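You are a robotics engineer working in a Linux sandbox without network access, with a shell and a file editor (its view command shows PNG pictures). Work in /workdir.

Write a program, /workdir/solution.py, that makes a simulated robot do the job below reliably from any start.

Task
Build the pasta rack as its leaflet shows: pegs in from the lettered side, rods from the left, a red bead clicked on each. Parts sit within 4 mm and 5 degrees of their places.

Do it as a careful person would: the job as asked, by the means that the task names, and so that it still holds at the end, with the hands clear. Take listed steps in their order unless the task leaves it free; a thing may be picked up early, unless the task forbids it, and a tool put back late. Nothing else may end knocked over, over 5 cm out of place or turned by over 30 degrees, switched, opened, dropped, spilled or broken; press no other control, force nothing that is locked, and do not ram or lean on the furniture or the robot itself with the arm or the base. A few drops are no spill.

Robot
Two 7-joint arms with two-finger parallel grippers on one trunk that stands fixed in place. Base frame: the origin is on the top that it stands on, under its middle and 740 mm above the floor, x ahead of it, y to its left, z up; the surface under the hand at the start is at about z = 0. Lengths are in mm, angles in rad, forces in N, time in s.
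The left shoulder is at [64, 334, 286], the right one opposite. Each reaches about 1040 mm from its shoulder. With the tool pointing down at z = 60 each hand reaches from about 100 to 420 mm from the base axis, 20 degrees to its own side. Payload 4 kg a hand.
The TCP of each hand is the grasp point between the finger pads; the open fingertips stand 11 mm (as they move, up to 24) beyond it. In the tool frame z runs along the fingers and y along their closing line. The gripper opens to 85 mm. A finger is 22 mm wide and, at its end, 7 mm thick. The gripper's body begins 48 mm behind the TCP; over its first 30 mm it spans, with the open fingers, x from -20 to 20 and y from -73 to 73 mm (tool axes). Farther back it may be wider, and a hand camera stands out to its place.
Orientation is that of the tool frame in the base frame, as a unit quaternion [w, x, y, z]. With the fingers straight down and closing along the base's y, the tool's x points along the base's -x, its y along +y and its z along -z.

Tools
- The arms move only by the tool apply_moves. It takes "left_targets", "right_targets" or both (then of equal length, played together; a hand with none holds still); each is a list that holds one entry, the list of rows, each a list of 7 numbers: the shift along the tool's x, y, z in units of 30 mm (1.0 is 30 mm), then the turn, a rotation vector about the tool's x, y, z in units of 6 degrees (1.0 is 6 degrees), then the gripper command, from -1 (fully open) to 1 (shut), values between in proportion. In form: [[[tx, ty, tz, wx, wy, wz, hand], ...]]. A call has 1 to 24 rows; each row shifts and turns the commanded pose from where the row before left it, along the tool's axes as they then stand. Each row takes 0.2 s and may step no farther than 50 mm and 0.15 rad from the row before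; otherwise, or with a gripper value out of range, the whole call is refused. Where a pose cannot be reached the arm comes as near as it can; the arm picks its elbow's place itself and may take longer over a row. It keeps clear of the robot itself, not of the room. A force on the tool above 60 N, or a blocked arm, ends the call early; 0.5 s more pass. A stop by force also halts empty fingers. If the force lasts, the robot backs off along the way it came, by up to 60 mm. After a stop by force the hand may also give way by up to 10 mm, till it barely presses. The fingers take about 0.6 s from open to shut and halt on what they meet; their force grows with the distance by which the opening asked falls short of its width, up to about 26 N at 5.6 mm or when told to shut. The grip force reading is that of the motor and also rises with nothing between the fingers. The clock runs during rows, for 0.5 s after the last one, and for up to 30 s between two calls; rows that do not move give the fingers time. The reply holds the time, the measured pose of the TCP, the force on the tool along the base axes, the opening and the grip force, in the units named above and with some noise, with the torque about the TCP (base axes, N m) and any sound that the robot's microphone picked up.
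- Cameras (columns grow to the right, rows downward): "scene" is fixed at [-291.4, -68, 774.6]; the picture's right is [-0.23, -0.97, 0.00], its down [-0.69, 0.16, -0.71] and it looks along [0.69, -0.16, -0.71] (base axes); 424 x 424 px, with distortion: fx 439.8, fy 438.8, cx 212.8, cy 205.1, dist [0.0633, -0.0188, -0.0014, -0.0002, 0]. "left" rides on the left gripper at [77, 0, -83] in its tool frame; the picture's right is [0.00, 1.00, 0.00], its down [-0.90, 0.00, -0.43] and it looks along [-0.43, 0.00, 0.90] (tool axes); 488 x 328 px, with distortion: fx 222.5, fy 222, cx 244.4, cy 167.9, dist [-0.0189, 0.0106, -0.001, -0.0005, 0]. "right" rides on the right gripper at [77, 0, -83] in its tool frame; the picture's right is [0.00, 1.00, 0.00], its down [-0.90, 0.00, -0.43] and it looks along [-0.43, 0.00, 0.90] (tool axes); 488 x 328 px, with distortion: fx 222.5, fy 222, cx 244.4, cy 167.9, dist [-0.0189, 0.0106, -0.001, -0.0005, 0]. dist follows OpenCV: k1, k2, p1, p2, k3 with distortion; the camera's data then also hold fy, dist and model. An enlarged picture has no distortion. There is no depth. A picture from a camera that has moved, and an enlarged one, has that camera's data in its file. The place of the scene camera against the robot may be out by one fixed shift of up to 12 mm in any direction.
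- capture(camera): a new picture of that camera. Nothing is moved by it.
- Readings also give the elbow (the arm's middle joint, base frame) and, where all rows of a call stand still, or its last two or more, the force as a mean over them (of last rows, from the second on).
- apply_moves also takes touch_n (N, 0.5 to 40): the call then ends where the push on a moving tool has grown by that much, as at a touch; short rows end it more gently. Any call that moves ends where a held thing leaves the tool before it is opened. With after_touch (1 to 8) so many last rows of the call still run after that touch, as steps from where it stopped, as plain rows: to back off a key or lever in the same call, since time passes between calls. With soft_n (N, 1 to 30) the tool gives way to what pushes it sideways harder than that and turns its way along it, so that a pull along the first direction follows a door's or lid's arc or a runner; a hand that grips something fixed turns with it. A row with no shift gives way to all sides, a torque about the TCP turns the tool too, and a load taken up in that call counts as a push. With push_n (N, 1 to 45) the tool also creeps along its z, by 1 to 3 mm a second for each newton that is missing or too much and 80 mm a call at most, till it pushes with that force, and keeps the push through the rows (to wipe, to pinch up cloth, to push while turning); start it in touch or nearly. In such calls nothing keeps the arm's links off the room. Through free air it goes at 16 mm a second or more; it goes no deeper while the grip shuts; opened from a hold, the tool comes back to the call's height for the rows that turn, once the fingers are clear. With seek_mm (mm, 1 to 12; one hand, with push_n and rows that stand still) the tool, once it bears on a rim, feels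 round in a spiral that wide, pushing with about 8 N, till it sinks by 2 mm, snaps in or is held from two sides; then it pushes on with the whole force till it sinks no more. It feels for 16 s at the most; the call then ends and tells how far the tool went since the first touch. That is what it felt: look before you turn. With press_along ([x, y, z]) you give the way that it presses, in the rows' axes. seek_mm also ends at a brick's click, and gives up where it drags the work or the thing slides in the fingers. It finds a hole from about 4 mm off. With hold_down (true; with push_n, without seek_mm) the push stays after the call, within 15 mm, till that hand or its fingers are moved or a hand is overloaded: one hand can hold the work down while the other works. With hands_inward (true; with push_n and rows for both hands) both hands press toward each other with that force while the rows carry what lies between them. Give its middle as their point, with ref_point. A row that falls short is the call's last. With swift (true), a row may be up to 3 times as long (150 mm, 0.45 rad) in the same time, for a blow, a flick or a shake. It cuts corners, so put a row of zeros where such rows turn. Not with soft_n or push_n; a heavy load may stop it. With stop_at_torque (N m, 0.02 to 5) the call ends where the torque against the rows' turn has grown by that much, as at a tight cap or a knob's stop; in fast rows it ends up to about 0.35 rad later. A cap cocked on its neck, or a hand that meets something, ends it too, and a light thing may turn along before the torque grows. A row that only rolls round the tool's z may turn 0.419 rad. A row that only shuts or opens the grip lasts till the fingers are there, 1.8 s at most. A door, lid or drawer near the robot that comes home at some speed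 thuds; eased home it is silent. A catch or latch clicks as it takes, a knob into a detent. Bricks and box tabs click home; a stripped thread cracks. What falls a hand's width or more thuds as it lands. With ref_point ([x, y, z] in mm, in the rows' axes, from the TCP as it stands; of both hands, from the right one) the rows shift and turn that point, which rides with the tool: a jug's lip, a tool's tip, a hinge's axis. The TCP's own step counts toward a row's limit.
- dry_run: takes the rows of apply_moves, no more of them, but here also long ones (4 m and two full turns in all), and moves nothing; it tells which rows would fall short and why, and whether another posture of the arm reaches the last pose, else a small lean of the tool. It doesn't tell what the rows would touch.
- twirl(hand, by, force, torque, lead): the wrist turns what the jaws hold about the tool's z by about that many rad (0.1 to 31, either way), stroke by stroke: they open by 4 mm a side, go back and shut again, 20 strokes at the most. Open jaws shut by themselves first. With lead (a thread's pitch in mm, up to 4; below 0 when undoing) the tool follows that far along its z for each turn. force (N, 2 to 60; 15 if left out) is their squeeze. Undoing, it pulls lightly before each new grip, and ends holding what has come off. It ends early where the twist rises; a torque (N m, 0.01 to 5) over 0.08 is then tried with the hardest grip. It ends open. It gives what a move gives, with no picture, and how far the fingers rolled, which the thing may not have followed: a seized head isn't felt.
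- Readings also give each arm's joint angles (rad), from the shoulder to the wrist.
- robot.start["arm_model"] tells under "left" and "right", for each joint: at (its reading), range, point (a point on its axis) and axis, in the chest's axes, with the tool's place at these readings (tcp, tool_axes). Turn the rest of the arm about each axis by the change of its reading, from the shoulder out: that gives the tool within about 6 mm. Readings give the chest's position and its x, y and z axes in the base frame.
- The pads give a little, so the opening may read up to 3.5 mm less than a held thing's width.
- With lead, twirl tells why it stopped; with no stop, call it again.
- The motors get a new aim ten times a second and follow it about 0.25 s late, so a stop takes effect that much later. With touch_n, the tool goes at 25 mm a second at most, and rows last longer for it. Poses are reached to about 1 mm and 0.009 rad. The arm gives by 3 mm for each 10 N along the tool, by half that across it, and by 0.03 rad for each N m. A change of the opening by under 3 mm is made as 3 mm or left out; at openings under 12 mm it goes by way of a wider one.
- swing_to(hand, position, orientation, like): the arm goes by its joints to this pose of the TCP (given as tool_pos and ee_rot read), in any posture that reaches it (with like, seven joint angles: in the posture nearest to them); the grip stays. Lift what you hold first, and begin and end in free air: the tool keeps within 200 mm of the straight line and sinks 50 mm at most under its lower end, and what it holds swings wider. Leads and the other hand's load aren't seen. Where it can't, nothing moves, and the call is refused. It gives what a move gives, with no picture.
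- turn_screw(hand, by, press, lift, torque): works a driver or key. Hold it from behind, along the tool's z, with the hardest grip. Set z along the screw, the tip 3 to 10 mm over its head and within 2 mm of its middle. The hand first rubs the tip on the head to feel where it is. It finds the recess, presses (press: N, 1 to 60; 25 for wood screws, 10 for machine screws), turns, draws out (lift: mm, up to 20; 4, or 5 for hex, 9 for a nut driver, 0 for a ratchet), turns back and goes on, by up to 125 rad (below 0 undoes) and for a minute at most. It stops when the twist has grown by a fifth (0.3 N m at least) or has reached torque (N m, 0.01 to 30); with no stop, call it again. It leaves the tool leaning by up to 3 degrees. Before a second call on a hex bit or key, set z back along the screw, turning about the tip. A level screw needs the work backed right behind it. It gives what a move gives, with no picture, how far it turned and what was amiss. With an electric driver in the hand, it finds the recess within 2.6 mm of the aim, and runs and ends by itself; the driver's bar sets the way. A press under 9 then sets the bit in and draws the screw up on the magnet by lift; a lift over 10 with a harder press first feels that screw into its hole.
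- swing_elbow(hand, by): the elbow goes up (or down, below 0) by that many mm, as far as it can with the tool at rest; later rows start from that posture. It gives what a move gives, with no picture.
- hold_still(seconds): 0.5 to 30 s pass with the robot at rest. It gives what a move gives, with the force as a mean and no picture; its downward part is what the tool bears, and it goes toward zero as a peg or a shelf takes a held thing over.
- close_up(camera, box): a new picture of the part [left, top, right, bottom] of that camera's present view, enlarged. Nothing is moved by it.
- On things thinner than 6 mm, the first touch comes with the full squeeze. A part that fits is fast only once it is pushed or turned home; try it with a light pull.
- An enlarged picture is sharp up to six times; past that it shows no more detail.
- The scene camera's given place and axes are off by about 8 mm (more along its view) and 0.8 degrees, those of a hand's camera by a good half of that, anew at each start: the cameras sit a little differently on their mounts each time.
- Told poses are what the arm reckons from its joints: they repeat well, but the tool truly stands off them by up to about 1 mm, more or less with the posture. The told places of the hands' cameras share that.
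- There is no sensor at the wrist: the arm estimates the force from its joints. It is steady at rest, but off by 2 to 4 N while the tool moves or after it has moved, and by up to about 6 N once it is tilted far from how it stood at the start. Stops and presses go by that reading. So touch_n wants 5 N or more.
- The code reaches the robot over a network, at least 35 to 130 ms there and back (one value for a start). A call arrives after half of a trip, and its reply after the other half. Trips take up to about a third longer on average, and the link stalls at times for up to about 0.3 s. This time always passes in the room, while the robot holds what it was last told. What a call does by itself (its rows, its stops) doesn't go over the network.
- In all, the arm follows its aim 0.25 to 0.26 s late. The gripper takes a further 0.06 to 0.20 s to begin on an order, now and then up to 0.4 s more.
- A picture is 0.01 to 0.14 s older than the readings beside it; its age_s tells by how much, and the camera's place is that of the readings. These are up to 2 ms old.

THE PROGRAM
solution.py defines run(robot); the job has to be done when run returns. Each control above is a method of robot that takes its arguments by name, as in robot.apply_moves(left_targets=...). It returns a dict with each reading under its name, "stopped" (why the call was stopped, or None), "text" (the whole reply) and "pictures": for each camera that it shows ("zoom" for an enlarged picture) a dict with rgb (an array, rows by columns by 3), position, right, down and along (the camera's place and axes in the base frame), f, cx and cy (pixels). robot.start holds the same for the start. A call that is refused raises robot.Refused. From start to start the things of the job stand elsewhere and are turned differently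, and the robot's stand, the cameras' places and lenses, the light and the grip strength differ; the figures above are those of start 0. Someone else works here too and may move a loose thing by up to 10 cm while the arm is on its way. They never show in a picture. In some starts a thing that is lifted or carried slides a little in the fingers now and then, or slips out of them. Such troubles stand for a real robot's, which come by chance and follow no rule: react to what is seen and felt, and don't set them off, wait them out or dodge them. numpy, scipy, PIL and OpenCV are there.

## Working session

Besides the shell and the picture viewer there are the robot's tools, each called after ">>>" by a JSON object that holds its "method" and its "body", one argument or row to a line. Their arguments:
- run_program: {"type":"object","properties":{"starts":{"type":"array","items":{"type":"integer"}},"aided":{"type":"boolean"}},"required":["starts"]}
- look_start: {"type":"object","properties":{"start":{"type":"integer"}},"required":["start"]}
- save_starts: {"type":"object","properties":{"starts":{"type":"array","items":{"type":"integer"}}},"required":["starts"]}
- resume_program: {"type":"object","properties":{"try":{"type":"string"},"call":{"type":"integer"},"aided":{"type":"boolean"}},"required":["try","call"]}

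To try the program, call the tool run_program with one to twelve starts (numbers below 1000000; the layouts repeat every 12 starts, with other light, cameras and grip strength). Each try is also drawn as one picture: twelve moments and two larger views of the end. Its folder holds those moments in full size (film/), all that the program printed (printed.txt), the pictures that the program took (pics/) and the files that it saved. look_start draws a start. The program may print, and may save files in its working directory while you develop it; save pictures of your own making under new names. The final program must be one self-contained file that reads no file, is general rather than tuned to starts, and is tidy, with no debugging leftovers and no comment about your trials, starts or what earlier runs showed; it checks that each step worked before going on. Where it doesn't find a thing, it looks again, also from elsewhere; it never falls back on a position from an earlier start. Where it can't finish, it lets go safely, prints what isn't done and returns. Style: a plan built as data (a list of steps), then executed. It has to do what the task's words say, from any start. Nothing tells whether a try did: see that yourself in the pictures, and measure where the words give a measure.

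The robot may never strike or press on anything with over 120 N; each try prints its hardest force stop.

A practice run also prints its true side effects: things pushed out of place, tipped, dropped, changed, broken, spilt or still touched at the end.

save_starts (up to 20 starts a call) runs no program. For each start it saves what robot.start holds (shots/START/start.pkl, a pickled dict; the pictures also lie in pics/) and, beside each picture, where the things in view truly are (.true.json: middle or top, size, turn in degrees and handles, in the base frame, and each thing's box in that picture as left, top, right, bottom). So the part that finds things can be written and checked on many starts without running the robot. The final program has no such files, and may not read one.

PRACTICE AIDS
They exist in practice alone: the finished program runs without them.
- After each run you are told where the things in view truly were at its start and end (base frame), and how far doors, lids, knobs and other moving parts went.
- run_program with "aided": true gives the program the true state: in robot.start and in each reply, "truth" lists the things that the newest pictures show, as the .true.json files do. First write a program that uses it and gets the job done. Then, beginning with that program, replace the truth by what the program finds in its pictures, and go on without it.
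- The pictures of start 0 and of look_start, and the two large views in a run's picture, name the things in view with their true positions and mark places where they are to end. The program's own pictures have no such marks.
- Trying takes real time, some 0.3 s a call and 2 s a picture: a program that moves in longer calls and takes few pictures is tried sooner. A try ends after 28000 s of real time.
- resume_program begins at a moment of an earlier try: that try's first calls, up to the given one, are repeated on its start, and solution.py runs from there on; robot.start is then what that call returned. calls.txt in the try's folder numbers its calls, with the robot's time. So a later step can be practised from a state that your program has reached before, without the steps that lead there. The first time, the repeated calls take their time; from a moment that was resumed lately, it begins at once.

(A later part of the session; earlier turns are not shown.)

```bash
cd /workdir; cat src/e_rig.py src/f_plan.py
```

```text
# ------------------------------------------------------------------ driving the robot

OPEN = 85.0
Way = namedtuple("Way", "hand poses trail cost")


class Rig:
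    """The robot's arms and cameras, and what is known of the things round them."""

    def __init__(self, robot):
        self.robot, self.reading = robot, robot.start
        chest = pose(robot.start["chest position"], Rotation.from_matrix(np.array(robot.start["chest axes"]).T).as_matrix())
        self.arms = {hand: Arm(robot.start["arm_model"][hand], chest) for hand in HANDS}
        self.mounts = {hand: Loose(np.eye(4), (5, 5, 12, 0.6, 0.6, 0.6)) for hand in HANDS}
        self.lens = {hand: inv(self.tool(hand)) @ View(robot.start["pictures"][hand], None).told for hand in HANDS}
        for lens in self.lens.values():
            lens[1, 3] = 0.0
        self.aim = {hand: self.tool(hand) for hand in HANDS}
        self.bias = {hand: np.eye(4) for hand in HANDS}
        self.asked = {hand: OPEN for hand in HANDS}
        self.load = {hand: None for hand in HANDS}
        self.things, self.walls, self.edges, self.busy = [], [], [], set()
        self.random = np.random.default_rng(0)

    # readings

    def tool(self, hand):
        w, x, y, z = self.reading[hand + "_ee_rot"]
        return pose(self.reading[hand + "_tool_pos"], Rotation.from_quat([x, y, z, w]).as_matrix())

    def sighted(self, hand):
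        """The tool's pose as its camera reckons it."""
        return self.tool(hand) @ self.bias[hand]

    def joints(self, hand):
        return np.array(self.reading[hand + "_joint angles"])

    def opening(self, hand):
        return self.reading[hand + "_grip_width"]

    def force(self, hand):
        return np.array(self.reading[hand + "_wrist_force"])

    def call(self, name, **arguments):
        self.reading = getattr(self.robot, name)(**arguments)
        return self.reading["stopped"]

    # room

    def body(self, hand, q=None):
        """The balls that fill an arm with its load, as it stands or in the given postures."""
        q = self.joints(hand)[None] if q is None else q
        borne = np.vstack([hand_balls(self.opening(hand)), filling_balls(self.load[hand])])
        centres, radii = self.arms[hand].balls(q, borne)
        return np.column_stack([centres.reshape(-1, 3), np.tile(radii, len(q))])

    def fixed(self, hand):
        """The other arm's balls, if it is busy and can't make room."""
        return self.body(other(hand)) if other(hand) in self.busy else NO_BALLS

    def space(self, hand, opening=None, load=None, things=None, mates=(), partner=NO_BALLS):
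        """The room for one arm among things; partner holds the other arm's balls, if it is to count."""
        held = [entry[0] for entry in (load, *self.load.values()) if entry]
        things = [thing for thing in (self.things if things is None else things) if thing not in held]
        boxes, touched = ([box for thing in things if (thing in mates) == wanted for box in placed_boxes(thing.shape, thing.T)]
                          for wanted in (False, True))
        others = [TRUNK, self.arms[other(hand)].column, partner]
        opening = self.opening(hand) if opening is None else opening
        return Space(self.arms[hand], hand_balls(opening), filling_balls(load), boxes, touched, self.walls, np.vstack(others))

    def way(self, hand, poses, space, starts=None):
        """The best posture for straight moves through the poses, or None."""
        trail, cost = space.follow(poses, starts)
        if not len(trail):
            return None
        arm = self.arms[hand]
        elbow = arm.balls(trail[:, 0], np.zeros((0, 4)))[0][:, 6]
        cost = cost + (arm.shoulder[2] + arm.upper - elbow[:, 2]) / 300
        cost = cost + 0.3 * np.abs(trail[:, 0] - self.joints(hand)).max(1) + 0.1 * np.abs(trail[:, 0, [0, 2, 4]]).sum(1)
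        return Way(hand, poses, trail[cost.argmin()], cost.min())

    # moves

    def rows(self, hand, poses, step, count=None):
        rows, now = [], self.aim[hand]
        for target in poses:
            far, angle = apart(now, target)
            steps, start = count or int(max(far / step, angle / min(6, step / 4))) + 1, now
            for k in range(steps):
                new = glide(start, target, (k + 1) / steps)
                d = untwist(inv(now) @ new)
                rows.append(([float(v) for v in np.r_[d[:3] / 30, d[3:] / 6, 1 - 2 * self.asked[hand] / OPEN]], new))
                now = new
        return rows

    def play(self, rows, **options):
        """Plays each hand's rows together, and tells why they were stopped, if they were."""
        for k in range(0, len(next(iter(rows.values()))), 24):
            targets = {hand + "_targets": [[row for row, _ in part[k:k + 24]]] for hand, part in rows.items()}
            stopped = self.call("apply_moves", **targets, **options)
            for hand, part in rows.items():
                aim = part[k:k + 24][-1][1]
                astray = stopped or "push_n" in options or apart(aim, self.tool(hand))[0] > 15
                self.aim[hand] = self.tool(hand) if astray else aim
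            if stopped and "left the tool" in stopped:
                raise Trouble("a part slipped out of the fingers")
            if stopped:
                return stopped
        return None

    def slide(self, hand, *poses, step=30, **options):
        """Moves the tool straight through the poses."""
        return self.play({hand: self.rows(hand, poses, step)}, **options)

    def trimmed(self, hand, T):
        """The aim that brings the tool, as its camera reckons it, to T."""
        return T @ inv(self.bias[hand])

    def settle(self, hand, T, point):
        """Moves the tool to T, and shifts it till a point that rides on it is where T puts it."""
        aim = self.trimmed(hand, T)
        for _ in range(4):
            self.slide(hand, aim, step=6)
            error = carry(T, point) - carry(self.sighted(hand), point)
            if np.linalg.norm(error) < 0.55:
                break
            aim = moved(aim, np.clip(error, -3, 3) * 0.8)
        return self.aim[hand]

    def grip(self, hand, opening):
        self.asked[hand] = opening
        self.play({hand: self.rows(hand, [self.aim[hand]], 30)})
        return self.opening(hand)

    def swing(self, hand, T, q):
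        x, y, z, w = Rotation.from_matrix(T[:3, :3]).as_quat()
        stopped = self.call("swing_to", hand=hand, position=[float(v) for v in T[:3, 3]],
                            orientation=[float(v) for v in (w, x, y, z)], like=[float(v) for v in q])
        self.aim[hand] = self.tool(hand) if stopped else T
        return stopped

    def travel(self, way, clear=NO_BALLS):
        """Takes an arm through free air to a way's first pose; the other arm makes room for it and for the balls given."""
        hand, partner = way.hand, other(way.hand)
        alone = self.space(hand, load=self.load[hand])
        needed = np.vstack([self.body(hand, way.trail[::2]), clear])
        for attempt in range(3):
            if partner in self.busy or self.space(partner, load=self.load[partner], things=[], partner=needed).clearance(
                    self.joints(partner)[None])[0] > 10:
                space = self.space(hand, load=self.load[hand], partner=self.body(partner))
                route = space.route(self.joints(hand), way.trail[0], self.random)
                if route:
                    return self.follow(hand, route, way.poses[0])
                route = alone.route(self.joints(hand), way.trail[0], self.random)
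                if not route or partner in self.busy:
                    break
                needed = np.vstack([needed] + [self.body(hand, np.linspace(a, b, 8)) for a, b in zip(route, route[1:])])
            self.park(partner, needed)
        raise Trouble("no clear route for the %s arm" % hand)

    def park(self, hand, avoid=NO_BALLS):
        """Puts an arm up where it is clear of the other arm and of the given balls."""
        arm, now, partner = self.arms[hand], self.joints(hand), self.body(other(hand))
        choices = np.array([(a, b * sign, 0 if sign > 0 else np.sign(now[2]) * 2.8, c, now[4] / 2, d, now[6])
                            for a in np.linspace(-2.8, 2.8, 15) for b in (-0.3, 0, 0.3, 0.6) for sign in (1, -1)
                            for c in (0.9, 1.5) for d in (1.2, -1.2)])
        space = self.space(hand, load=self.load[hand], partner=partner)
        choices = choices[(space.clearance(choices) > 29) & (arm.tool(choices)[:, 2, 3] > 400)]
        wide = self.space(hand, load=self.load[hand], things=[], partner=np.vstack([partner, avoid + (0, 0, 0, 30)]))
        for q in sorted(choices, key=lambda q: np.abs(q - now).max() + 0.3 * np.abs(q - now).sum()):
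            route = wide.clearance(q[None])[0] > 20 and space.route(now, q, self.random)
            if route:
                return self.follow(hand, route, arm.tool(q[None])[0])
        raise Trouble("no place to rest the %s arm" % hand)

    def follow(self, hand, route, end):
        """Swings along a route in hops that the arm will make as asked, and in shorter ones where those are refused."""
        arm, now, longest = self.arms[hand], route[0], 1.1
        for corner in route[1:]:
            while now is not corner:
                q = arm.hop(now, corner, longest)
                try:
                    stopped = self.swing(hand, end if q is route[-1] else arm.tool(q[None])[0], q)
                except self.robot.Refused as refusal:
                    note("refused", self, hand, q)
                    longest = np.abs(q - now).max() / 1.9
                    if longest < 0.06:
                        raise Trouble("the %s arm refused a swing: %s" % (hand, refusal))
                    continue
                if stopped:
                    raise Trouble("the %s arm was stopped on its way: %s" % (hand, stopped))
                if np.abs(self.joints(hand) - q).max() > 0.25: note("astray", self, hand, q)
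                if np.abs(self.joints(hand) - q).max() > 0.5:
                    raise Trouble("the %s arm took a way of its own" % hand)
                now, longest = q, 1.1

    # pictures

    def view(self, picture, hand):
        balls = [self.body(other(hand)), self.body(hand)[:LIMB_BALLS], TRUNK] + [arm.column for arm in self.arms.values()]
        view = View(picture, self.mounts[hand], hand, self.lens[hand], self.opening(hand), np.vstack(balls))
        self.bias[hand] = shift(*(inv(self.tool(hand)) @ view.tool)[:3, 3])
        return view

    def would_see(self, hand, points, opening, load=None):
        """Which points, given in the tool's frame, the hand's camera sees past its fingers and its load."""
        lens, whole = self.lens[hand] @ self.mounts[hand].T, View(self.robot.start["pictures"][hand], None)
        shows = whole.inside(whole.pixels(carry(inv(lens), points)), 15)
        for shape, T in [(finger_shape(opening), pose())] + ([(load[0].shape, load[1])] if load else []):
            for centre, half in shape.boxes:
                shows &= ~behind_box(carry(inv(T), lens[:3, 3]), carry(inv(T), points), centre, half + 1)
        return shows

    def look(self, hand, points=None, border=15):
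        """A picture from a hand's camera, enlarged to the given points with a border in mm."""
        if points is not None:
            whole = View(self.robot.start["pictures"][hand], None)
            seen = carry(inv(self.tool(hand) @ self.lens[hand] @ self.mounts[hand].T), points)
            uv = whole.pixels(seen)
            uv, pad = uv[uv[:, 0] > -1e3], border * whole.f[0] / max(np.median(seen[:, 2]), 50)
            if len(uv):
                size = np.array([whole.width, whole.height])
                low, high = np.clip(uv.min(0) - pad, 0, size), np.clip(uv.max(0) + pad, 0, size)
                span = size * np.clip(((high - low) / size).max(), 0.2, 1)
                low = np.clip((low + high - span) / 2, 0, size - span)
                if span[0] < 0.9 * size[0]:
                    box = [int(v) for v in np.r_[low, low + span]]
                    return self.view(self.robot.close_up(camera=hand, box=box)["pictures"]["zoom"], hand)
        return self.view(self.robot.capture(camera=hand)["pictures"][hand], hand)

    def eye(self, hand):
        return carry(self.tool(hand), self.lens[hand][:3, 3])

    def in_view(self, hand, T, q, points, balls):
        """Whether the hand's camera would see all the points from the tool pose T, past the robot and the leaflet."""
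        eye = carry(T, self.lens[hand][:3, 3])
        balls = [balls, TRUNK] + [arm.column for arm in self.arms.values()] + ([] if q is None else [self.body(hand, q[None])[:LIMB_BALLS]])
        hidden = behind_balls(eye, points, np.vstack(balls))
        for thing in self.things:
            for frame, half, _ in placed_boxes(thing.shape, thing.T) if thing.kind == "leaflet" else ():
                hidden |= behind_box(carry(frame, eye), carry(frame, points), 0, half)
        return not hidden.any() and self.would_see(hand, carry(inv(T), points), self.opening(hand), self.load[hand]).all()

    def vantage(self, hand, points, distances, slopes=(45, 60, 75, 89), avoid=NO_BALLS, dislike=lambda along: 0):
        """The way to a pose from which the hand's camera sees the points, or None.

        dislike rates the ways of looking at them; the arm keeps clear of the balls to avoid.
        """
        fixed, now, middle = self.fixed(hand), self.tool(hand), (points.min(0) + points.max(0)) / 2
        space = self.space(hand, load=self.load[hand], partner=np.vstack([fixed, avoid + (0, 0, 0, 10)]))
        eyes = [(turn(Z, bearing) @ turn(Y, 90 + slope), distance) for slope in slopes for distance in distances
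                for bearing in range(0, 360, 30 if slope < 80 else 360)]
        aims = [(turn(Z, roll) @ turn(X, -14) @ turn(Y, aside) @ inv(self.lens[hand] @ self.mounts[hand].T), abs(aside) / 100)
                for roll in range(0, 360, 45) for aside in (0, -24, 24)]
        poses = np.array([pose(middle) @ T @ shift(z=-distance) for T, distance in eyes])[:, None] @ np.array([T for T, _ in aims])
        costs = np.add.outer([dislike(T[:3, 2]) + distance / min(distances) for T, distance in eyes], [cost for _, cost in aims])
        poses, stretch, ways = poses.reshape(-1, 4, 4), self.arms[hand].stretch(poses).ravel(), []
        costs = costs.ravel() + stretch + np.linalg.norm(poses[:, :3, 3] - now[:3, 3], axis=1) / 600
        costs += (3 - (poses[:, :3, :3] * now[:3, :3]).sum((1, 2))) / 5
        usable = np.nonzero((stretch < 1) & (costs < 50))[0]
        usable = usable[space.tool_clearance(poses[usable]) > 20] if len(usable) else usable
        for k in usable[np.argsort(costs[usable])]:
            way = self.in_view(hand, poses[k], None, points, fixed) and self.way(hand, [poses[k]], space)
            if way and self.in_view(hand, poses[k], way.trail[0], points, fixed):
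                ways.append(way._replace(cost=way.cost + 2 * costs[k]))
< truncated lines 268-305 >
... "bead", "click", facing((ROD_SHAFT - face - BEAD_SINK, y, rod_z), X, Z), -Z, BEAD_SINK, ("rod %d" % n,))
              for n, y in enumerate(BAR_HOLES, 1)]
    return steps


# ------------------------------------------------------------------ grasps

Grasp = namedtuple("Grasp", "G width tilt cost")
Grip = namedtuple("Grip", "closing width depth points")

GRIPS = {"foot": [Grip(X, 42, 16, [(x, 0, 39) for x in (-SOCKET_X, SOCKET_X)])],
         "post": [Grip(closing, width, 12, [(0, 0, z) for z in (100, 75, 130, 165, 45, 195)]) for closing, width in ((Y, 30), (X, 18))],
         "bar": [Grip(X, 28, 14, [(0, y, 30) for y in (-30, 30, -45, 45, 0)]), Grip(Z, 43, 12, [(0, y, 21.5) for y in (-45, 45)])],
         "peg": [Grip(Y, 16, 6, [(0, 0, -14)])],
         "rod": [Grip(Y, 10, 9, [(0, 0, z) for z in (124, 165, 22, 240)])],
         "bead": [Grip(Y, 22, 9, [(0, 0, 12)])]}
SYMMETRY = {"foot": 1, "post": 2, "bar": 2, "peg": 18, "rod": 18, "bead": 18}
RESTING = {"foot": pose(), "post": facing((0, 0, 9), X, Z), "bar": pose(), "bead": pose(),
           "peg": facing((0, 0, 8), X, Z), "rod": facing((0, 0, 10), X, Z)}
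TILTS = (0, 15, -15, 27, -27, 38, -38, 47, -47, 55, -55)
BEST_TILT = {"post": 45, "peg": 30, "bar": 0, "rod": 55, "bead": 0}
GAPE, HEAD_ROOM = 12.0, 1.5
STANDOFF = {"post": 12.0, "peg": 8.0, "bar": 12.0, "rod": 9.0, "bead": 30.0}
LANDMARKS = {"post": [(0, 0, -10), (0, 0, 10)], "bar": [(0, -105, BAR_HEIGHT), (0, 105, BAR_HEIGHT)], "bead": [(0, 0, -28)],
             "peg": [(0, 0, PEG_SHANK + 8), (0, 0, PEG_SHANK - 10)], "rod": [(0, -20, ROD_SHAFT + 8), (0, 0, ROD_SHAFT), (0, 20, ROD_SHAFT + 8)]}


def alike(kind, T):
    """The poses in which a part is just as it is in T."""
    return [T @ turn(Z, 360 * k / SYMMETRY[kind]) for k in range(SYMMETRY[kind])]


def leaning(point, down, toward, tilt, camera, depth, width):
    """The tool's pose with its fingers leaning from down to toward and pinching the point.

    Their lowest corner lies depth beyond the point; camera tells on which side that is.
    """
    sine, cosine, sign = np.sin(np.radians(abs(tilt))), np.cos(np.radians(tilt)), np.sign(tilt) or 1
    z, x = cosine * down + sign * sine * toward, cosine * toward - sign * sine * down
    behind = depth * sine / cosine
    ahead = min(depth * cosine / max(sine, 1e-6), 22 / cosine - behind)
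    corner = np.array(point, float) + depth * down - sign * (ahead - behind) / 2 * toward
    return facing(corner + sign * 11 * x - tip_reach(width) * z, z, camera * x)


def grasps(kind, T):
    """The ways to take a part that rests at T, with the tool's pose in the part's frame."""
    up = np.round(T[2, :3])
    middle = Thing(kind, pose()).middle
    found = []
    for closing, width, depth, points in GRIPS[kind]:
        if closing @ up != 0:
            continue
        balls, boxes = hand_balls(width + GAPE), placed_boxes(SHAPES[kind], pose())
        for point, tilt, camera in itertools.product(points, TILTS, (1, -1)):
            G = leaning(point, -up, np.cross(up, closing), tilt, camera, min(depth, carry(T, point)[2] - 2), width)
            if point[2] < 0:
                G = moved(G, -max(carry(G, balls[:, :3])[balls[:, 3] < 4, 2].max() + 3.8 + HEAD_ROOM, 0) * Z)
            if min(box_gaps(box, carry(G, balls[:, :3]), balls[:, 3]).min() for box in boxes) > 1:
                found.append(Grasp(G, width, abs(tilt), np.linalg.norm((point - middle) * (1 - up ** 2)) / 100))
    return found


def tool_path(step, seat, G):
    """The tool's poses from before the entry to the seat, and back off the seated part."""
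    before = seat @ pose(-step.way * (step.depth + STANDOFF[step.kind] + 20))
    return [before @ G, seat @ G, seat @ G @ shift(z=-45)]


class Planner:
    """Chooses hands, grasps and places for the rig."""

    def __init__(self, rig):
        self.rig = rig

    def in_sight(self, hand, kind, grasp):
        """Whether the hand's camera sees what it must while it fits a part held like that."""
        shows = self.rig.would_see(hand, carry(inv(grasp.G), LANDMARKS[kind]), grasp.width)
        return shows.any() if kind == "bar" else shows.all()

    def fittings(self, step, target, rest, things, hands=HANDS):
        """Likely ways to fit a part that rests like that: (cost, hand, grasp, seat), best first."""
        found, seats = [], alike(step.kind, target)
        for hand in hands:
            spaces = {}
            for grasp in grasps(step.kind, rest):
                if not self.in_sight(hand, step.kind, grasp):
                    continue
                paths = np.array([tool_path(step, seat, grasp.G) for seat in seats])
                stretch = self.rig.arms[hand].stretch(paths).max(1)
                good = np.nonzero((stretch < 1) & (paths[:, 0, 2, 2] < 0.3))[0]
                if len(good):
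                    if grasp.width not in spaces:
                        spaces[grasp.width] = self.rig.space(hand, grasp.width + GAPE / 2, things=things)
                    room = spaces[grasp.width].tool_clearance(paths[good].reshape(-1, 4, 4)).reshape(-1, 3).min(1)
                    cost = stretch[good] + np.maximum(8 - room, 0) / 8 + abs(grasp.tilt - BEST_TILT[step.kind]) / 25
                    cost += grasp.cost / 2 + (1 + paths[good, 0, 2, 2]) / 2
                    found += [(c, hand, grasp, seats[k]) for c, k, r in zip(cost, good, room) if r > 0.5]
        return sorted(found, key=lambda entry: entry[0])

    def fit_way(self, step, hand, grasp, seat, things, rack, partner=NO_BALLS):
        load = (Thing(step.kind, seat), inv(grasp.G))
        path = tool_path(step, seat, grasp.G)
        way = self.rig.way(hand, path[:2], self.rig.space(hand, grasp.width, load, things, rack, partner))
        bare = self.rig.space(hand, grasp.width + GAPE / 2, things=things, partner=partner)
        return way and self.rig.way(hand, path[1:], bare, way.trail[-1:]) and way

    def pick_way(self, hand, thing, T, grasp, things):
        """The way down to a thing that lies at T and up again with it."""
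        at = T @ grasp.G
        space = self.rig.space(hand, grasp.width + GAPE, things=[t for t in things if t is not thing], partner=self.rig.fixed(hand))
        if self.rig.arms[hand].stretch(at) < 1 and space.tool_clearance([at])[0] > 0:
            for back in (-at[:3, 2] * 55 + 25 * Z, 70 * Z):
                way = self.rig.way(hand, [moved(at, back), at, moved(at, 70 * Z)], space)
                if way:
                    return way
        return None

    def lies(self, thing):
        return [T for T in alike(thing.kind, thing.T) if T[2, :3] @ thing.T[2, :3] > 0.999]

    def direct(self, step, target, thing, rack, hands=HANDS):
        """The best way to take the thing from where it lies straight to its seat, or None."""
        things, found, picks = [t for t in self.rig.things if t is not thing], [], {}
        options = [(cost + self.rig.arms[hand].stretch(T @ grasp.G), hand, grasp, seat, k, T)
                   for cost, hand, grasp, seat in self.fittings(step, target, thing.T, things, hands)
                   for k, T in enumerate(self.lies(thing))]
        failed = set()
        for cost, hand, grasp, seat, k, T in sorted(options, key=lambda option: option[0]):
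            if (hand, id(grasp), id(seat)) in failed:
                continue
            if (hand, id(grasp), k) not in picks:
                picks[hand, id(grasp), k] = self.pick_way(hand, thing, T, grasp, things)
            pick = picks[hand, id(grasp), k]
            way = pick and self.fit_way(step, hand, grasp, seat, things, rack, self.rig.fixed(hand))
            if way:
                spun = inv(target) @ seat
                found.append((cost + (pick.cost + way.cost) / 2, pick, T @ inv(spun), grasp._replace(G=spun @ grasp.G)))
            elif pick:
                failed.add((hand, id(grasp), id(seat)))
            if len(found) == 4:
                break
        return min(found, key=lambda entry: entry[0], default=None)

    def feeding(self, step, rod, target, rack):
        """The way to grip a half threaded rod near its tip and feed it home, with the grasp; or None."""
        rig, ways = self.rig, []
        things = [t for t in rig.things if t is not rod]
        for hand, tilt, roll in itertools.product(HANDS, (42, 35, 27), (0, 12, -12)):
            grasp = Grasp(turn(Z, roll) @ leaning((0, 0, ROD_SHAFT - ROD_LEAD), -X, Z, tilt, 1, 9, 10), 10, tilt, 0)
            at, home = rod.T @ grasp.G, target @ grasp.G
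            space = rig.space(hand, grasp.width + GAPE, things=things, partner=rig.fixed(hand))
            way = rig.way(hand, [moved(at, 55 * Z), at, home, moved(home, 55 * Z)], space)
            ways += [(way.cost + abs(roll) / 12 + (42 - tilt) / 15, way, grasp)] if way else []
        return min(ways, key=lambda entry: entry[0])[1:] if ways else None

    def pressing(self, hand, end, things, avoid=NO_BALLS):
        """The way for shut fingertips to press on a round end, along the z of its pose; or None."""
        rig = self.rig
        space = rig.space(hand, 0, things=things, partner=np.vstack([rig.fixed(hand), avoid]))
        leans = [(lean, roll) for lean in (0, 25, -25, 40, -40, 55, -55) for roll in range(0, 360, 20)]
        poses = np.array([end @ turn(Z, roll) @ shift(z=-3.8) @ turn(Y, lean) @ shift(7.5 * np.sign(lean), 0, 3.5 - tip_reach(0))
                          for lean, roll in leans])
        stretch = np.maximum(*(rig.arms[hand].stretch(pose(-way * end[:3, 2]) @ poses) for way in (0, 40)))
        costs, ways = stretch + np.abs(leans)[:, 0] / 80 + (1 + poses[:, 2, 2]) / 2, []
        for k in np.argsort(costs):
            back = moved(poses[k], -35 * end[:3, 2])
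            if stretch[k] < 1 and rig.would_see(hand, carry(inv(back) @ end, [(0, 0, 0), (0, 0, 15)]), 0).all():
                way = rig.way(hand, [back, moved(poses[k], -3 * end[:3, 2])], space)
                ways += [way._replace(poses=[back, poses[k]], cost=way.cost + 2 * costs[k])] if way else []
            if len(ways) == 4:
                break
        return min(ways, key=lambda way: way.cost, default=None)

    def picks(self, thing, count=6):
        """For each hand, some of the plainest ways to pick a thing up: (cost, way, pose, grasp)."""
        found = []
        for hand in HANDS:
            if hand in self.rig.busy:
                continue
            options = [(self.rig.arms[hand].stretch(T @ grasp.G) + grasp.tilt / 40 + grasp.cost, T, grasp)
                       for grasp in grasps(thing.kind, thing.T) for T in self.lies(thing)[::3]]
            ways = ((cost, self.pick_way(hand, thing, T, grasp, self.rig.things), T, grasp)
                    for cost, T, grasp in sorted(options, key=lambda option: option[0]))
            found += itertools.islice(((cost + way.cost / 2, way, T, grasp) for cost, way, T, grasp in ways if way), count)
        return sorted(found, key=lambda entry: entry[0])

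    def gaps(self, thing, poses, things):
        """How far the thing, at each pose, would be from the things, the robot's stands and the table's edges."""
        balls = filling_balls((thing, pose()))
        centres, radii = balls[:, :3] @ poses[:, :3, :3].transpose(0, 2, 1) + poses[:, None, :3, 3], balls[:, 3]
        gaps = [box_gaps(box, centres, radii) for t in things if t is not thing for box in placed_boxes(t.shape, t.T)]
        gaps += [np.linalg.norm(centres[..., :2] - ball[:2], axis=-1) - ball[3] - radii - 15
                 for ball in (TRUNK[0], TRUNK[2], *(arm.column[0] for arm in self.rig.arms.values()))]
        gaps += [offset - centres @ normal - radii - 25 for normal, offset in self.rig.walls + self.rig.edges]
        return np.min(gaps, axis=0).min(1)

    def put_way(self, hand, thing, T, grasp):
        at, others = T @ grasp.G, [t for t in self.rig.things if t is not thing]
        partner = self.rig.fixed(hand)
        way = self.rig.way(hand, [moved(at, 70 * Z), at], self.rig.space(hand, grasp.width + GAPE, things=others, partner=partner))
        laden = self.rig.space(hand, grasp.width, (thing, inv(grasp.G)), others, partner=partner)
        return way if way and laden.clearance(way.trail[:1])[0] > 0 else None

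    def spots(self, thing, T, keep_clear):
        """Free places on the table for a thing that rests as it does at T, and a cost for each."""
        rest = moved(T, -Thing(thing.kind, T).middle * (1, 1, 0))
        rest[2, 3] -= carry(rest, corners(thing.shape))[:, 2].min()
        poses = np.array([on_table(x, y, yaw) @ rest for x in range(60, 760, 45) for y in range(-720, 721, 45)
                          for yaw in range(0, 360, 30)])
        gaps = self.gaps(thing, poses, self.rig.things + keep_clear)
        return poses[gaps > 25], np.maximum(70 - gaps[gaps > 25], 0) / 45

    def detour(self, thing, keep_clear, finals=None, suits=lambda T: True, picks=None):
        """A way to set the thing down where it suits: (pick, its pose, grasp, new pose), or None.

        finals lists the (hand, grasp) by which it should be easy to take from there.
        """
        options = []
        for cost, pick, T, grasp in self.picks(thing) if picks is None else picks:
            poses, costs = self.spots(thing, T, keep_clear)
            stretch = self.rig.arms[pick.hand].stretch(poses @ grasp.G)
            onward = np.min([self.rig.arms[hand].stretch(poses @ final.G) for hand, final in finals], 0) if finals else 0 * stretch
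            costs = cost + costs + 2 * stretch + 2 * onward + np.linalg.norm(poses[:, :3, 3] - T[:3, 3], axis=1) / 500
            costs += 0.3 * (1 - (poses[:, :3, :3] * T[:3, :3]).sum((1, 2)) / 3) + self.rig.random.random(len(poses)) * 0.3
            good = np.nonzero((stretch < 1) & (onward < 1))[0]
            options += [(costs[k], pick, T, grasp, poses[k]) for k in good[np.argsort(costs[good])[:25]]]
        for cost, pick, T, grasp, spot in sorted(options, key=lambda option: option[0])[:80]:
            if self.put_way(pick.hand, thing, spot, grasp) and suits(spot):
                return pick, T, grasp, spot
        return None

    def staging(self, step, target, thing, rack, keep_clear, hands=HANDS):
        """A detour after which the thing can go straight to its seat."""
        others = [t for t in self.rig.things if t is not thing]
        finals = {(hand, id(grasp)): (hand, grasp) for _, hand, grasp, _ in self.fittings(step, target, thing.T, others, hands)[::-1]}

        def suits(T):
            was, thing.T = thing.T, T
            found = self.direct(step, target, thing, rack, hands)
            thing.T = was
            return found

        return self.detour(thing, keep_clear, list(finals.values()), suits) if finals else None


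def site(foot):
    """The room on the table that the work on the rack needs."""
    shape = Shape().bulk((0, 0, 30), (310, 140, 60))
    for x in (-SOCKET_X, SOCKET_X):
        shape.bulk((x, -95, 30), (70, 90, 60))
    return Thing("site", foot, shape)
```

```bash
cd /workdir; cat src/h_work.py src/j_fit.py
```

```text
# ------------------------------------------------------------------ handling the parts

ON_TABLE = (4, 4, 0, 0, 0, 3)
IN_HAND, SLID, SWUNG = (1.2, 0.5, 1.2, 0.5, 0.5, 0.5), (12, 0.5, 12, 0.5, 1, 0.5), (2, 0.5, 2, 0.5, 10, 0.5)
RING = [(0, 0)] + [tuple(radius * circle(1)[k, :2]) for radius, every in ((7, 4), (15, 2)) for k in range(0, 20, every)]


class Worker:
    """Takes, measures, sets down and fits parts."""

    def __init__(self, rig):
        self.rig, self.planner = rig, Planner(rig)
        self.pinch, self.grasped = {}, {}

    def screens(self, view, thing):
        """What may stand between a camera and a thing."""
        held = {entry[0]: (hand, entry[1]) for hand, entry in self.rig.load.items() if entry}
        screens = []
        for t in self.rig.things:
            T = self.rig.sighted(held[t][0]) @ held[t][1] if t in held else t.T
            if t is not thing and np.linalg.norm(T[:3, 3] - thing.T[:3, 3]) < 450 and t.kind in SHAPES:
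                screens.append((t.shape, lambda T=T: view.of(T), 1.5 if t in held else -0.3))
        return screens

    def measure(self, view, thing, leeway=ON_TABLE, seat=None, pivot=np.zeros(3)):
        """Refines where a thing is from a picture, and tells whether it was seen there.

        A thing on the table slides about; one with a seat sways about a point of that.
        """
        anchor, pivot = (thing.T, pose(thing.middle)) if seat is None else (seat, seat @ pose(pivot))
        start, screens = untwist(inv(pivot) @ thing.T @ inv(anchor) @ pivot), self.screens(view, thing)
        wide = np.maximum(leeway, (15, 15, 0, 0, 0, 5))
        guesses = [(0, Loose(anchor, leeway, pivot, start))]
        guesses += [(0.08, Loose(anchor, wide, pivot, start + (x, y, 0, 0, 0, 0))) for x, y in RING]
        loose, result = best_fit(lambda loose: [Sight(view, thing.shape, lambda: view.of(loose.T), screens)], guesses, 0.8)
        note("measure", thing.kind, Sight(view, thing.shape, lambda: view.of(loose.T), screens), loose, result)
        if result.good:
            thing.T = loose.T
        return result.good

    def measure_held(self, hand, close_view=None):
        """Refines how the hand holds its load, which may have slid or swung between the pads."""
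        rig, pinch, H = self.rig, self.pinch[hand], self.grasped[hand]
        thing = rig.load[hand][0]
        thing.T = rig.sighted(hand) @ rig.load[hand][1]
        views = [close_view] if close_view else []

        def sights(loose):
            return [Sight(view, thing.shape, lambda view=view: view.of_held(loose.T), self.screens(view, thing)) for view in views]

        if views:
            loose, result = best_fit(sights, [(0, Loose(H, IN_HAND, pinch))])
        if not views or result.weakest < 0.7 or loose.strain > 1:
            views.append(rig.look(hand, carry(thing.T, corners(thing.shape))))
            guesses = [(0, Loose(H, IN_HAND, pinch))] + [(0.04, Loose(H, SLID, pinch, (x, 0, z, 0, 0, 0))) for x, z in RING]
            guesses += [(0.04, Loose(H, SWUNG, pinch, (0, 0, 0, 0, angle, 0))) for angle in (-3, 3, -7, 7, -12, 12)]
            loose, result = best_fit(sights, guesses, 0.94)
        note("held", thing.kind, sights(loose)[-1], loose, result)
        if not result.good:
            raise Trouble("the %s can't be made out in the fingers" % thing.kind)
        rig.load[hand] = thing, loose.T
        if loose.leeway.max() > 9:
            self.grasped[hand] = loose.T
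        return loose.leeway.max() < 9 and loose.strain < 2

    def close(self, hand, thing, grasp):
        """Shuts the fingers on a thing, which centres it between them."""
        held = inv(self.rig.sighted(hand)) @ thing.T
        pinch = shift(z=tip_reach(grasp.width) - 9)
        off = untwist(inv(pinch) @ held @ grasp.G @ pinch)
        held = pinch @ twist(off * (1, 0, 1, 0, 1, 0)) @ inv(pinch) @ inv(grasp.G)
        opening = self.rig.grip(hand, 0)
        note("grip", self.rig, hand)
        if abs(opening - grasp.width) > 4:
            raise Trouble("the fingers did not get hold of the %s" % thing.kind)
        self.rig.load[hand], self.pinch[hand], self.grasped[hand] = (thing, held), pinch, held

    def take(self, thing, way, T, grasp):
        rig, hand = self.rig, way.hand
        thing.T = T
        rig.grip(hand, grasp.width + GAPE)
        rig.travel(way)
        rig.call("hold_still", seconds=0.5)
        view = rig.look(hand, carry(thing.T, corners(thing.shape)))
        if not self.measure(view, thing):
            raise Trouble("the %s is not where it was" % thing.kind)
        at = rig.trimmed(hand, thing.T @ grasp.G)
        back = unit(way.poses[0][:3, 3] - way.poses[1][:3, 3])
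        rig.slide(hand, moved(at, 45 * back), step=20)
        if rig.slide(hand, at, step=5, touch_n=12):
            rig.slide(hand, moved(at, 60 * back))
            raise Trouble("the fingers met something on their way to the %s" % thing.kind)
        self.close(hand, thing, grasp)
        rig.slide(hand, moved(at, 12 * Z), step=6)
        rig.slide(hand, moved(at, 70 * Z), step=15)
        note("lifted", rig, hand)
        self.measure_held(hand)

    def release(self, hand, opening, back):
        rig = self.rig
        thing, H = rig.load[hand]
        thing.T = rig.sighted(hand) @ H
        rig.grip(hand, opening)
        rig.load[hand] = None
        rig.slide(hand, moved(rig.aim[hand], back), step=12)

    def put(self, hand, spot, grasp):
        rig = self.rig
        thing, H = rig.load[hand]
        way = self.planner.put_way(hand, thing, spot, grasp._replace(G=inv(H)))
        if not way:
            raise Trouble("no way to set the %s down" % thing.kind)
        rig.travel(way)
        rig.slide(hand, moved(way.poses[1], 10 * Z), step=15)
        rig.slide(hand, moved(way.poses[1], -0.5 * Z), step=2.5, touch_n=8)
        note("put", rig, hand)
        self.release(hand, grasp.width + GAPE, 70 * Z)
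        thing.T = spot
        self.measure(rig.look(hand, carry(thing.T, corners(thing.shape))), thing)


# ------------------------------------------------------------------ fitting the parts

NUDGES = ((0, 0), (0, 0), (1.5, 0), (-1.5, 0), (0, 1.5), (0, -1.5))
FOOT_STAYS = (2, 2, 0, 0, 0, 1)
BAR_SWAYS = (3, 3, 0.8, 0.7, 0.7, 1.2)
ROD_SAG = 1.8
ROD_STRAYS = (3, 3, 3, 0.5, 1.2, 0.5)


class Fitter:
    """Brings a held part into its seat on the rack."""

    def __init__(self, worker):
        self.worker, self.rig, self.planner = worker, worker.rig, worker.planner
        self.rack = {}
        self.seats = {step.name: step.seat for step in leaflet_steps()}

    def seat(self, step):
        """Where a part belongs, going by where its mates were last seen."""
        mates = [self.rack[name].T for name in step.mates]
        nominal = self.rack["foot"].T @ step.seat
        if step.kind == "bar":
            return mates[0] @ shift(z=POST_LENGTH - BAR_SINK)
        if step.kind in ("rod", "bead"):
            left, right = (self.hole(step, side + " cross bar")[:3, 3] for side in HANDS)
            hole, x = (left, -SOCKET_X) if step.kind == "rod" else (right, SOCKET_X)
            return facing(hole, right - left, nominal[:3, 0]) @ shift(z=step.seat[0, 3] - x + BAR_SIDE)
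        return nominal

    def goal(self, step, hand, short=0.0):
        """The tool's pose that holds the part so far short of its seat."""
        return self.seat(step) @ pose(-step.way * short) @ inv(self.rig.load[hand][1])

    def short(self, step, hand):
        """How far the held part is from its seat, along its way in."""
        return -(inv(self.seat(step)) @ self.rig.sighted(hand) @ self.rig.load[hand][1])[:3, 3] @ step.way

    def approach(self, step, hand, grasp):
        rig = self.rig
        grasp = grasp._replace(G=inv(rig.load[hand][1]))
        way = self.planner.fit_way(step, hand, grasp, self.seat(step), rig.things, list(self.rack.values()), rig.fixed(hand))
        if not way:
            raise Trouble("no way to the seat of the %s" % step.name)
        rig.travel(way)
        return way

    def eye_socket(self, step, hand):
        """Holds the part before its socket and measures both."""
        rig, foot = self.rig, self.rack["foot"]
        rig.slide(hand, self.goal(step, hand, step.depth + STANDOFF[step.kind]), step=10)
        view = rig.look(hand, carry(foot.T, [(step.seat[0, 3] + x, y, z) for x in (-30, 30) for y in (-50, 35) for z in (18, 80)]))
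        self.worker.measure(view, foot, FOOT_STAYS)
        self.worker.measure_held(hand, view)

    def eye_post(self, step, hand):
        """Holds the bar beside the top of its post and measures both."""
        rig, post = self.rig, self.rack[step.mates[0]]
        top = post.T @ shift(z=POST_LENGTH)
        marks = carry(top, [(x, y, z) for x in (-12, 12) for y in (-18, 18) for z in (0, -30)])
        above = self.goal(step, hand, step.depth + 15)
        beside = [moved(above, top[:3, :2] @ (x * np.sign(step.seat[0, 3]), y)) for x in (48, 62) for y in range(-90, 91, 15)]
        rig.slide(hand, max(beside, key=lambda T: rig.would_see(hand, carry(inv(T), marks), rig.opening(hand), rig.load[hand]).sum()
                            - apart(T, above)[0] / 200), step=15)
        view = rig.look(hand, marks, 20)
        self.worker.measure(view, post, (0.5, 0.5, 0.5, 0.8, 0.8, 1), self.rack["foot"].T @ self.seats[step.mates[0]])
        self.worker.measure_held(hand)
        rig.slide(hand, self.goal(step, hand, step.depth + 12), step=12)

    def before(self, step, hand, short, nudge=(0, 0)):
        """Brings the part's leading end exactly into line, so far short of its seat."""
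        rig = self.rig
        lead = carry(rig.load[hand][1], {"peg": PEG_SHANK, "rod": ROD_SHAFT}.get(step.kind, 0) * Z)
        return rig.settle(hand, moved(self.goal(step, hand, short), self.seat(step)[:3, :2] @ nudge), lead)

    def sink(self, step, hand, eye):
        """Pushes a post, peg or bar gently home, and starts afresh where it meets the rim."""
        rig = self.rig
        for nudge in NUDGES:
            eye(step, hand)
            way = self.seat(step)[:3, :3] @ step.way
            start = self.before(step, hand, step.depth + 3, nudge)
            for touch in (9, 14):
                rig.slide(hand, moved(start, way * (step.depth + 7)), step=3, touch_n=touch)
                short = self.short(step, hand)
                note("sink %.1f" % short, rig, hand)
                if short < 2:
                    return
                if short > step.depth - 4:
                    break
            rig.slide(hand, moved(start, -way * 9), step=6)
        raise Trouble("the %s does not go in" % step.name)

    def track(self, hand):
        """Measures the foot from a hand's camera; what stands on it is taken to have moved with it."""
        foot = self.rack["foot"]
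        was = foot.T
        seen = self.worker.measure(self.rig.look(hand, carry(foot.T, corners(foot.shape)), 40), foot, FOOT_STAYS)
        for name, part in self.rack.items():
            followed = foot.T @ inv(was) @ part.T
            strays = [np.linalg.norm(T[:3, 3] - (foot.T @ self.seats.get(name, pose()))[:3, 3]) for T in (followed, part.T)]
            part.T = followed if part is not foot and strays[0] < strays[1] + 1 else part.T
        return seen

    def hole(self, step, name):
        return self.rack[name].T @ shift(-BAR_SIDE, step.seat[1, 3], BAR_HOLE_Z)

    def eye_bar(self, hand, name, more=np.zeros((0, 3))):
        """Measures a cross bar in a picture that also shows some more points."""
        bar = self.rack[name]
        view = self.rig.look(hand, np.vstack([carry(bar.T, corners(bar.shape)), more]), 25)
        if not self.worker.measure(view, bar, BAR_SWAYS, self.rack["foot"].T @ self.seats[name], BAR_HOLE_Z * Z):
            raise Trouble("the %s is not where it was" % name)
        return view

    def mouth(self, step):
        """How far a peg or rod is from its seat when its tip reaches the hole."""
        if step.kind == "peg":
            return step.depth
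        return ROD_SHAFT - (inv(self.seat(step)) @ self.hole(step, step.mates[0]))[2, 3]

    def eye_hole(self, step, hand):
        """Measures what the held peg or rod is to go into."""
        if step.kind == "rod":
            return self.eye_bar(hand, step.mates[0], carry(self.seat(step), [(0, 0, ROD_SHAFT - self.mouth(step) - 50)]))
        if not self.track(hand):
            raise Trouble("the foot is not where it was")

    def eye_rod(self, step, hand, own, avoid):
        """Measures the held rod against its bar, in the hand's own view and from aside with the other hand's camera."""
        rig, helper, name = self.rig, other(hand), step.mates[0]
        bar, hole, (rod, H) = self.rack[name], self.hole(step, name), rig.load[hand]
        rod.T = rig.sighted(hand) @ H
        marks = np.vstack([carry(rod.T, [(0, 0, ROD_SHAFT), (0, 0, ROD_SHAFT - 35)]), carry(bar.T, [(0, y, BAR_HEIGHT) for y in (-105, 105)])])

        def dislike(along):
            x, y, z = along @ hole[:3, :3]
            return 3 * abs(abs(y) - 0.75) + abs(x) + 100 * (x < -0.55 or abs(y) < 0.45)

        if not rig.watch(helper, marks, (240, 300), slopes=(30, 40, 55), avoid=avoid, dislike=dislike):
            return
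        aside = rig.look(helper, np.vstack([carry(bar.T, corners(bar.shape)), marks]), 25)
        aside.slack = Loose(pose(), (3, 3, 3, 0.3, 0.3, 0.3))
        sight = Sight(aside, bar.shape, lambda: aside.of(bar.T), self.worker.screens(aside, bar))
        matched, tool = fit([sight], [aside.slack]), rig.sighted(hand)
        note("aside", "bar", sight, aside.slack, matched)

        def sights(loose):
            return [Sight(view, rod.shape, lambda view=view: view.of(tool @ loose.T), self.worker.screens(view, rod)) for view in (own, aside)]

        held, result = best_fit(sights, [(0.02 * abs(pitch), Loose(H, ROD_STRAYS, self.worker.pinch[hand], (0, 0, 0, 0, pitch, 0)))
                                         for pitch in (0, -1.5, 1.5, -3, 3)], 0.8)
        note("own", "rod", sights(held)[0], held, result); note("aside", "rod", sights(held)[1], held, result)
        print("tip shift", carry(inv(hole) @ tool @ held.T, ROD_SHAFT * Z) - carry(inv(hole) @ tool @ H, ROD_SHAFT * Z))
        if matched.good and result.good:
            rig.load[hand], self.worker.grasped[hand] = (rod, held.T), held.T

    def advance(self, step, hand, start):
        """Pushes a peg or rod in from 3 mm before its hole, and tells whether it went in or pushed the rack along."""
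        way, stride, inside = self.seat(step)[:3, 2], 15, -3
        for _ in range(7):
            start = moved(start, stride * way)
            self.rig.slide(hand, start, step=4, touch_n=10)
            note("pushed", self.rig, hand)
            self.eye_hole(step, hand)
            short = self.short(step, hand)
            print("inside", inside + stride, self.mouth(step) - short, short)
            if self.mouth(step) - short < inside + stride - 6.5:
                return False
            if short < 1.5 or stride < 8:
                return short < 4
            stride, inside = min(short, 42), self.mouth(step) - short
        return False

    def thread(self, step, hand, trail):
        """Feeds a peg or rod into its hole. The rack is too light for the arm to feel a miss, so the camera watches."""
        rig = self.rig
        for attempt, nudge in enumerate(NUDGES):
            if step.action == "thread" or attempt:
                self.track(hand)
            rig.slide(hand, rig.trimmed(hand, self.goal(step, hand, self.mouth(step) + STANDOFF[step.kind])), step=6, touch_n=10)
            view = self.eye_hole(step, hand)
            as_taken = self.worker.measure_held(hand, view)
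            if step.kind == "rod" and (attempt == 1 or not as_taken):
                self.eye_rod(step, hand, view, rig.body(hand, trail[::2]))
            start = self.before(step, hand, self.mouth(step) + 3, nudge)
            if self.advance(step, hand, start):
                return
            rig.slide(hand, moved(start, -9 * self.seat(step)[:3, 2]), step=4)
            self.eye_hole(step, hand)
        raise Trouble("%s does not go into the %s" % (step.name, step.mates[0]))

    def regrip(self, step):
        """Grips a half threaded rod beyond the left bar, where it hangs askew in its hole."""
        rig, rod = self.rig, self.rack[step.name]
        middle = self.seat(step) @ shift(z=BAR_SIDE)
        rod.T = middle @ turn(Y, ROD_SAG) @ shift(z=(inv(middle) @ rod.T)[2, 3])
        found = self.planner.feeding(step, rod, self.seat(step), list(self.rack.values()))
        if not found:
            raise Trouble("no way to feed %s home" % step.name)
        way, grasp = found
        hand = way.hand
        rig.grip(hand, grasp.width + GAPE)
        rig.travel(way)
        rig.call("hold_still", seconds=0.5)
        view = rig.look(hand, carry(rod.T, [(0, 0, ROD_SHAFT + 10), (0, 0, ROD_SHAFT - 100)]), 25)
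        if not self.worker.measure(view, rod, (0, 1, 2, 1, 0, 0), rod.T, carry(inv(rod.T), middle[:3, 3])):
            raise Trouble("%s is not where it was" % step.name)
        at = rig.trimmed(hand, rod.T @ grasp.G)
        rig.slide(hand, moved(at, 25 * Z), step=15)
        if rig.slide(hand, at, step=5, touch_n=10):
            rig.slide(hand, moved(at, 55 * Z))
            raise Trouble("the fingers met something on their way to %s" % step.name)
        self.worker.close(hand, rod, grasp)
        return way, grasp

    def back(self, step, helper, avoid):
        """Sets the helper's shut fingertips against the rod's head, far enough to take up the left post's play."""
        rig, rod, feed = self.rig, self.rack[step.mates[0]], step._replace(kind="rod", seat=self.seats[step.mates[0]])
        way = self.planner.pressing(helper, rod.T @ shift(z=-ROD_HEAD), rig.things, avoid)
        if not way:
            raise Trouble("no way to hold %s against its bead" % step.mates[0])
        G = inv(rod.T) @ way.poses[1]
        rig.grip(helper, 0)
        rig.travel(way)
        rig.call("hold_still", seconds=0.5)
        self.eye_bar(helper, "left cross bar")
        rod.T = self.seat(feed)
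        rod.T = rod.T @ shift(z=max((inv(rod.T) @ self.rack["foot"].T @ feed.seat)[2, 3] + 3, 0.5))
        rig.slide(helper, rig.trimmed(helper, rod.T @ shift(z=-15) @ G), step=10)
        rig.slide(helper, rig.trimmed(helper, rod.T @ G), step=3, touch_n=8)
        note("backed", rig, helper)
        self.eye_bar(helper, "left cross bar")

    def click(self, step, hand, trail):
        """Sets a bead on its rod's tip and presses it home against the other hand's fingertips."""
        rig, helper, rod = self.rig, other(hand), self.rack[step.mates[0]]
        self.track(hand)
        self.back(step, helper, rig.body(hand, trail[::2]))
        rig.slide(hand, self.goal(step, hand, step.depth + STANDOFF["bead"]), step=10)
        view = self.eye_bar(hand, "right cross bar")
        self.worker.measure_held(hand, view)
        tip = carry(inv(self.seat(step)) @ rod.T, ROD_SHAFT * Z); print("tip", tip)
        start, along = self.before(step, hand, tip[2] + 5), self.seat(step)[:3, 2]
        rig.look(hand, carry(self.seat(step), [(0, 0, 0), (0, 0, 40)]))
        for k in range(20):
            rig.slide(hand, moved(rig.aim[hand], -1.5 * along), step=2)
            note("set %.1f" % self.short(step, hand), rig, hand); note("   other", rig, helper)
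            if rig.force(hand) @ along > 5 or "click" in rig.reading["text"]:
                break
        rig.look(hand, carry(self.seat(step), [(0, 0, 0), (0, 0, 40)]))
        for k in range(14):
            if "click" in rig.reading["text"] or rig.force(hand) @ along > 40:
                break
            rig.play({h: rig.rows(h, [moved(rig.aim[h], along * sign)], 5, 2) for h, sign in ((hand, -1), (helper, 1))})
            note("press %.1f" % self.short(step, hand), rig, hand); note("   other", rig, helper)
        rig.look(hand, carry(self.seat(step), [(0, 0, 0), (0, 0, 40)]))
        rig.play({h: rig.rows(h, [moved(rig.aim[h], -along * sign * max(abs(rig.force(h) @ along) * 0.2, 0.5))], 5, 2) for h, sign in ((hand, -1), (helper, 1))})
        note("eased %.1f" % self.short(step, hand), rig, hand)
        rig.slide(helper, moved(rig.aim[helper], -35 * along), step=12)
```

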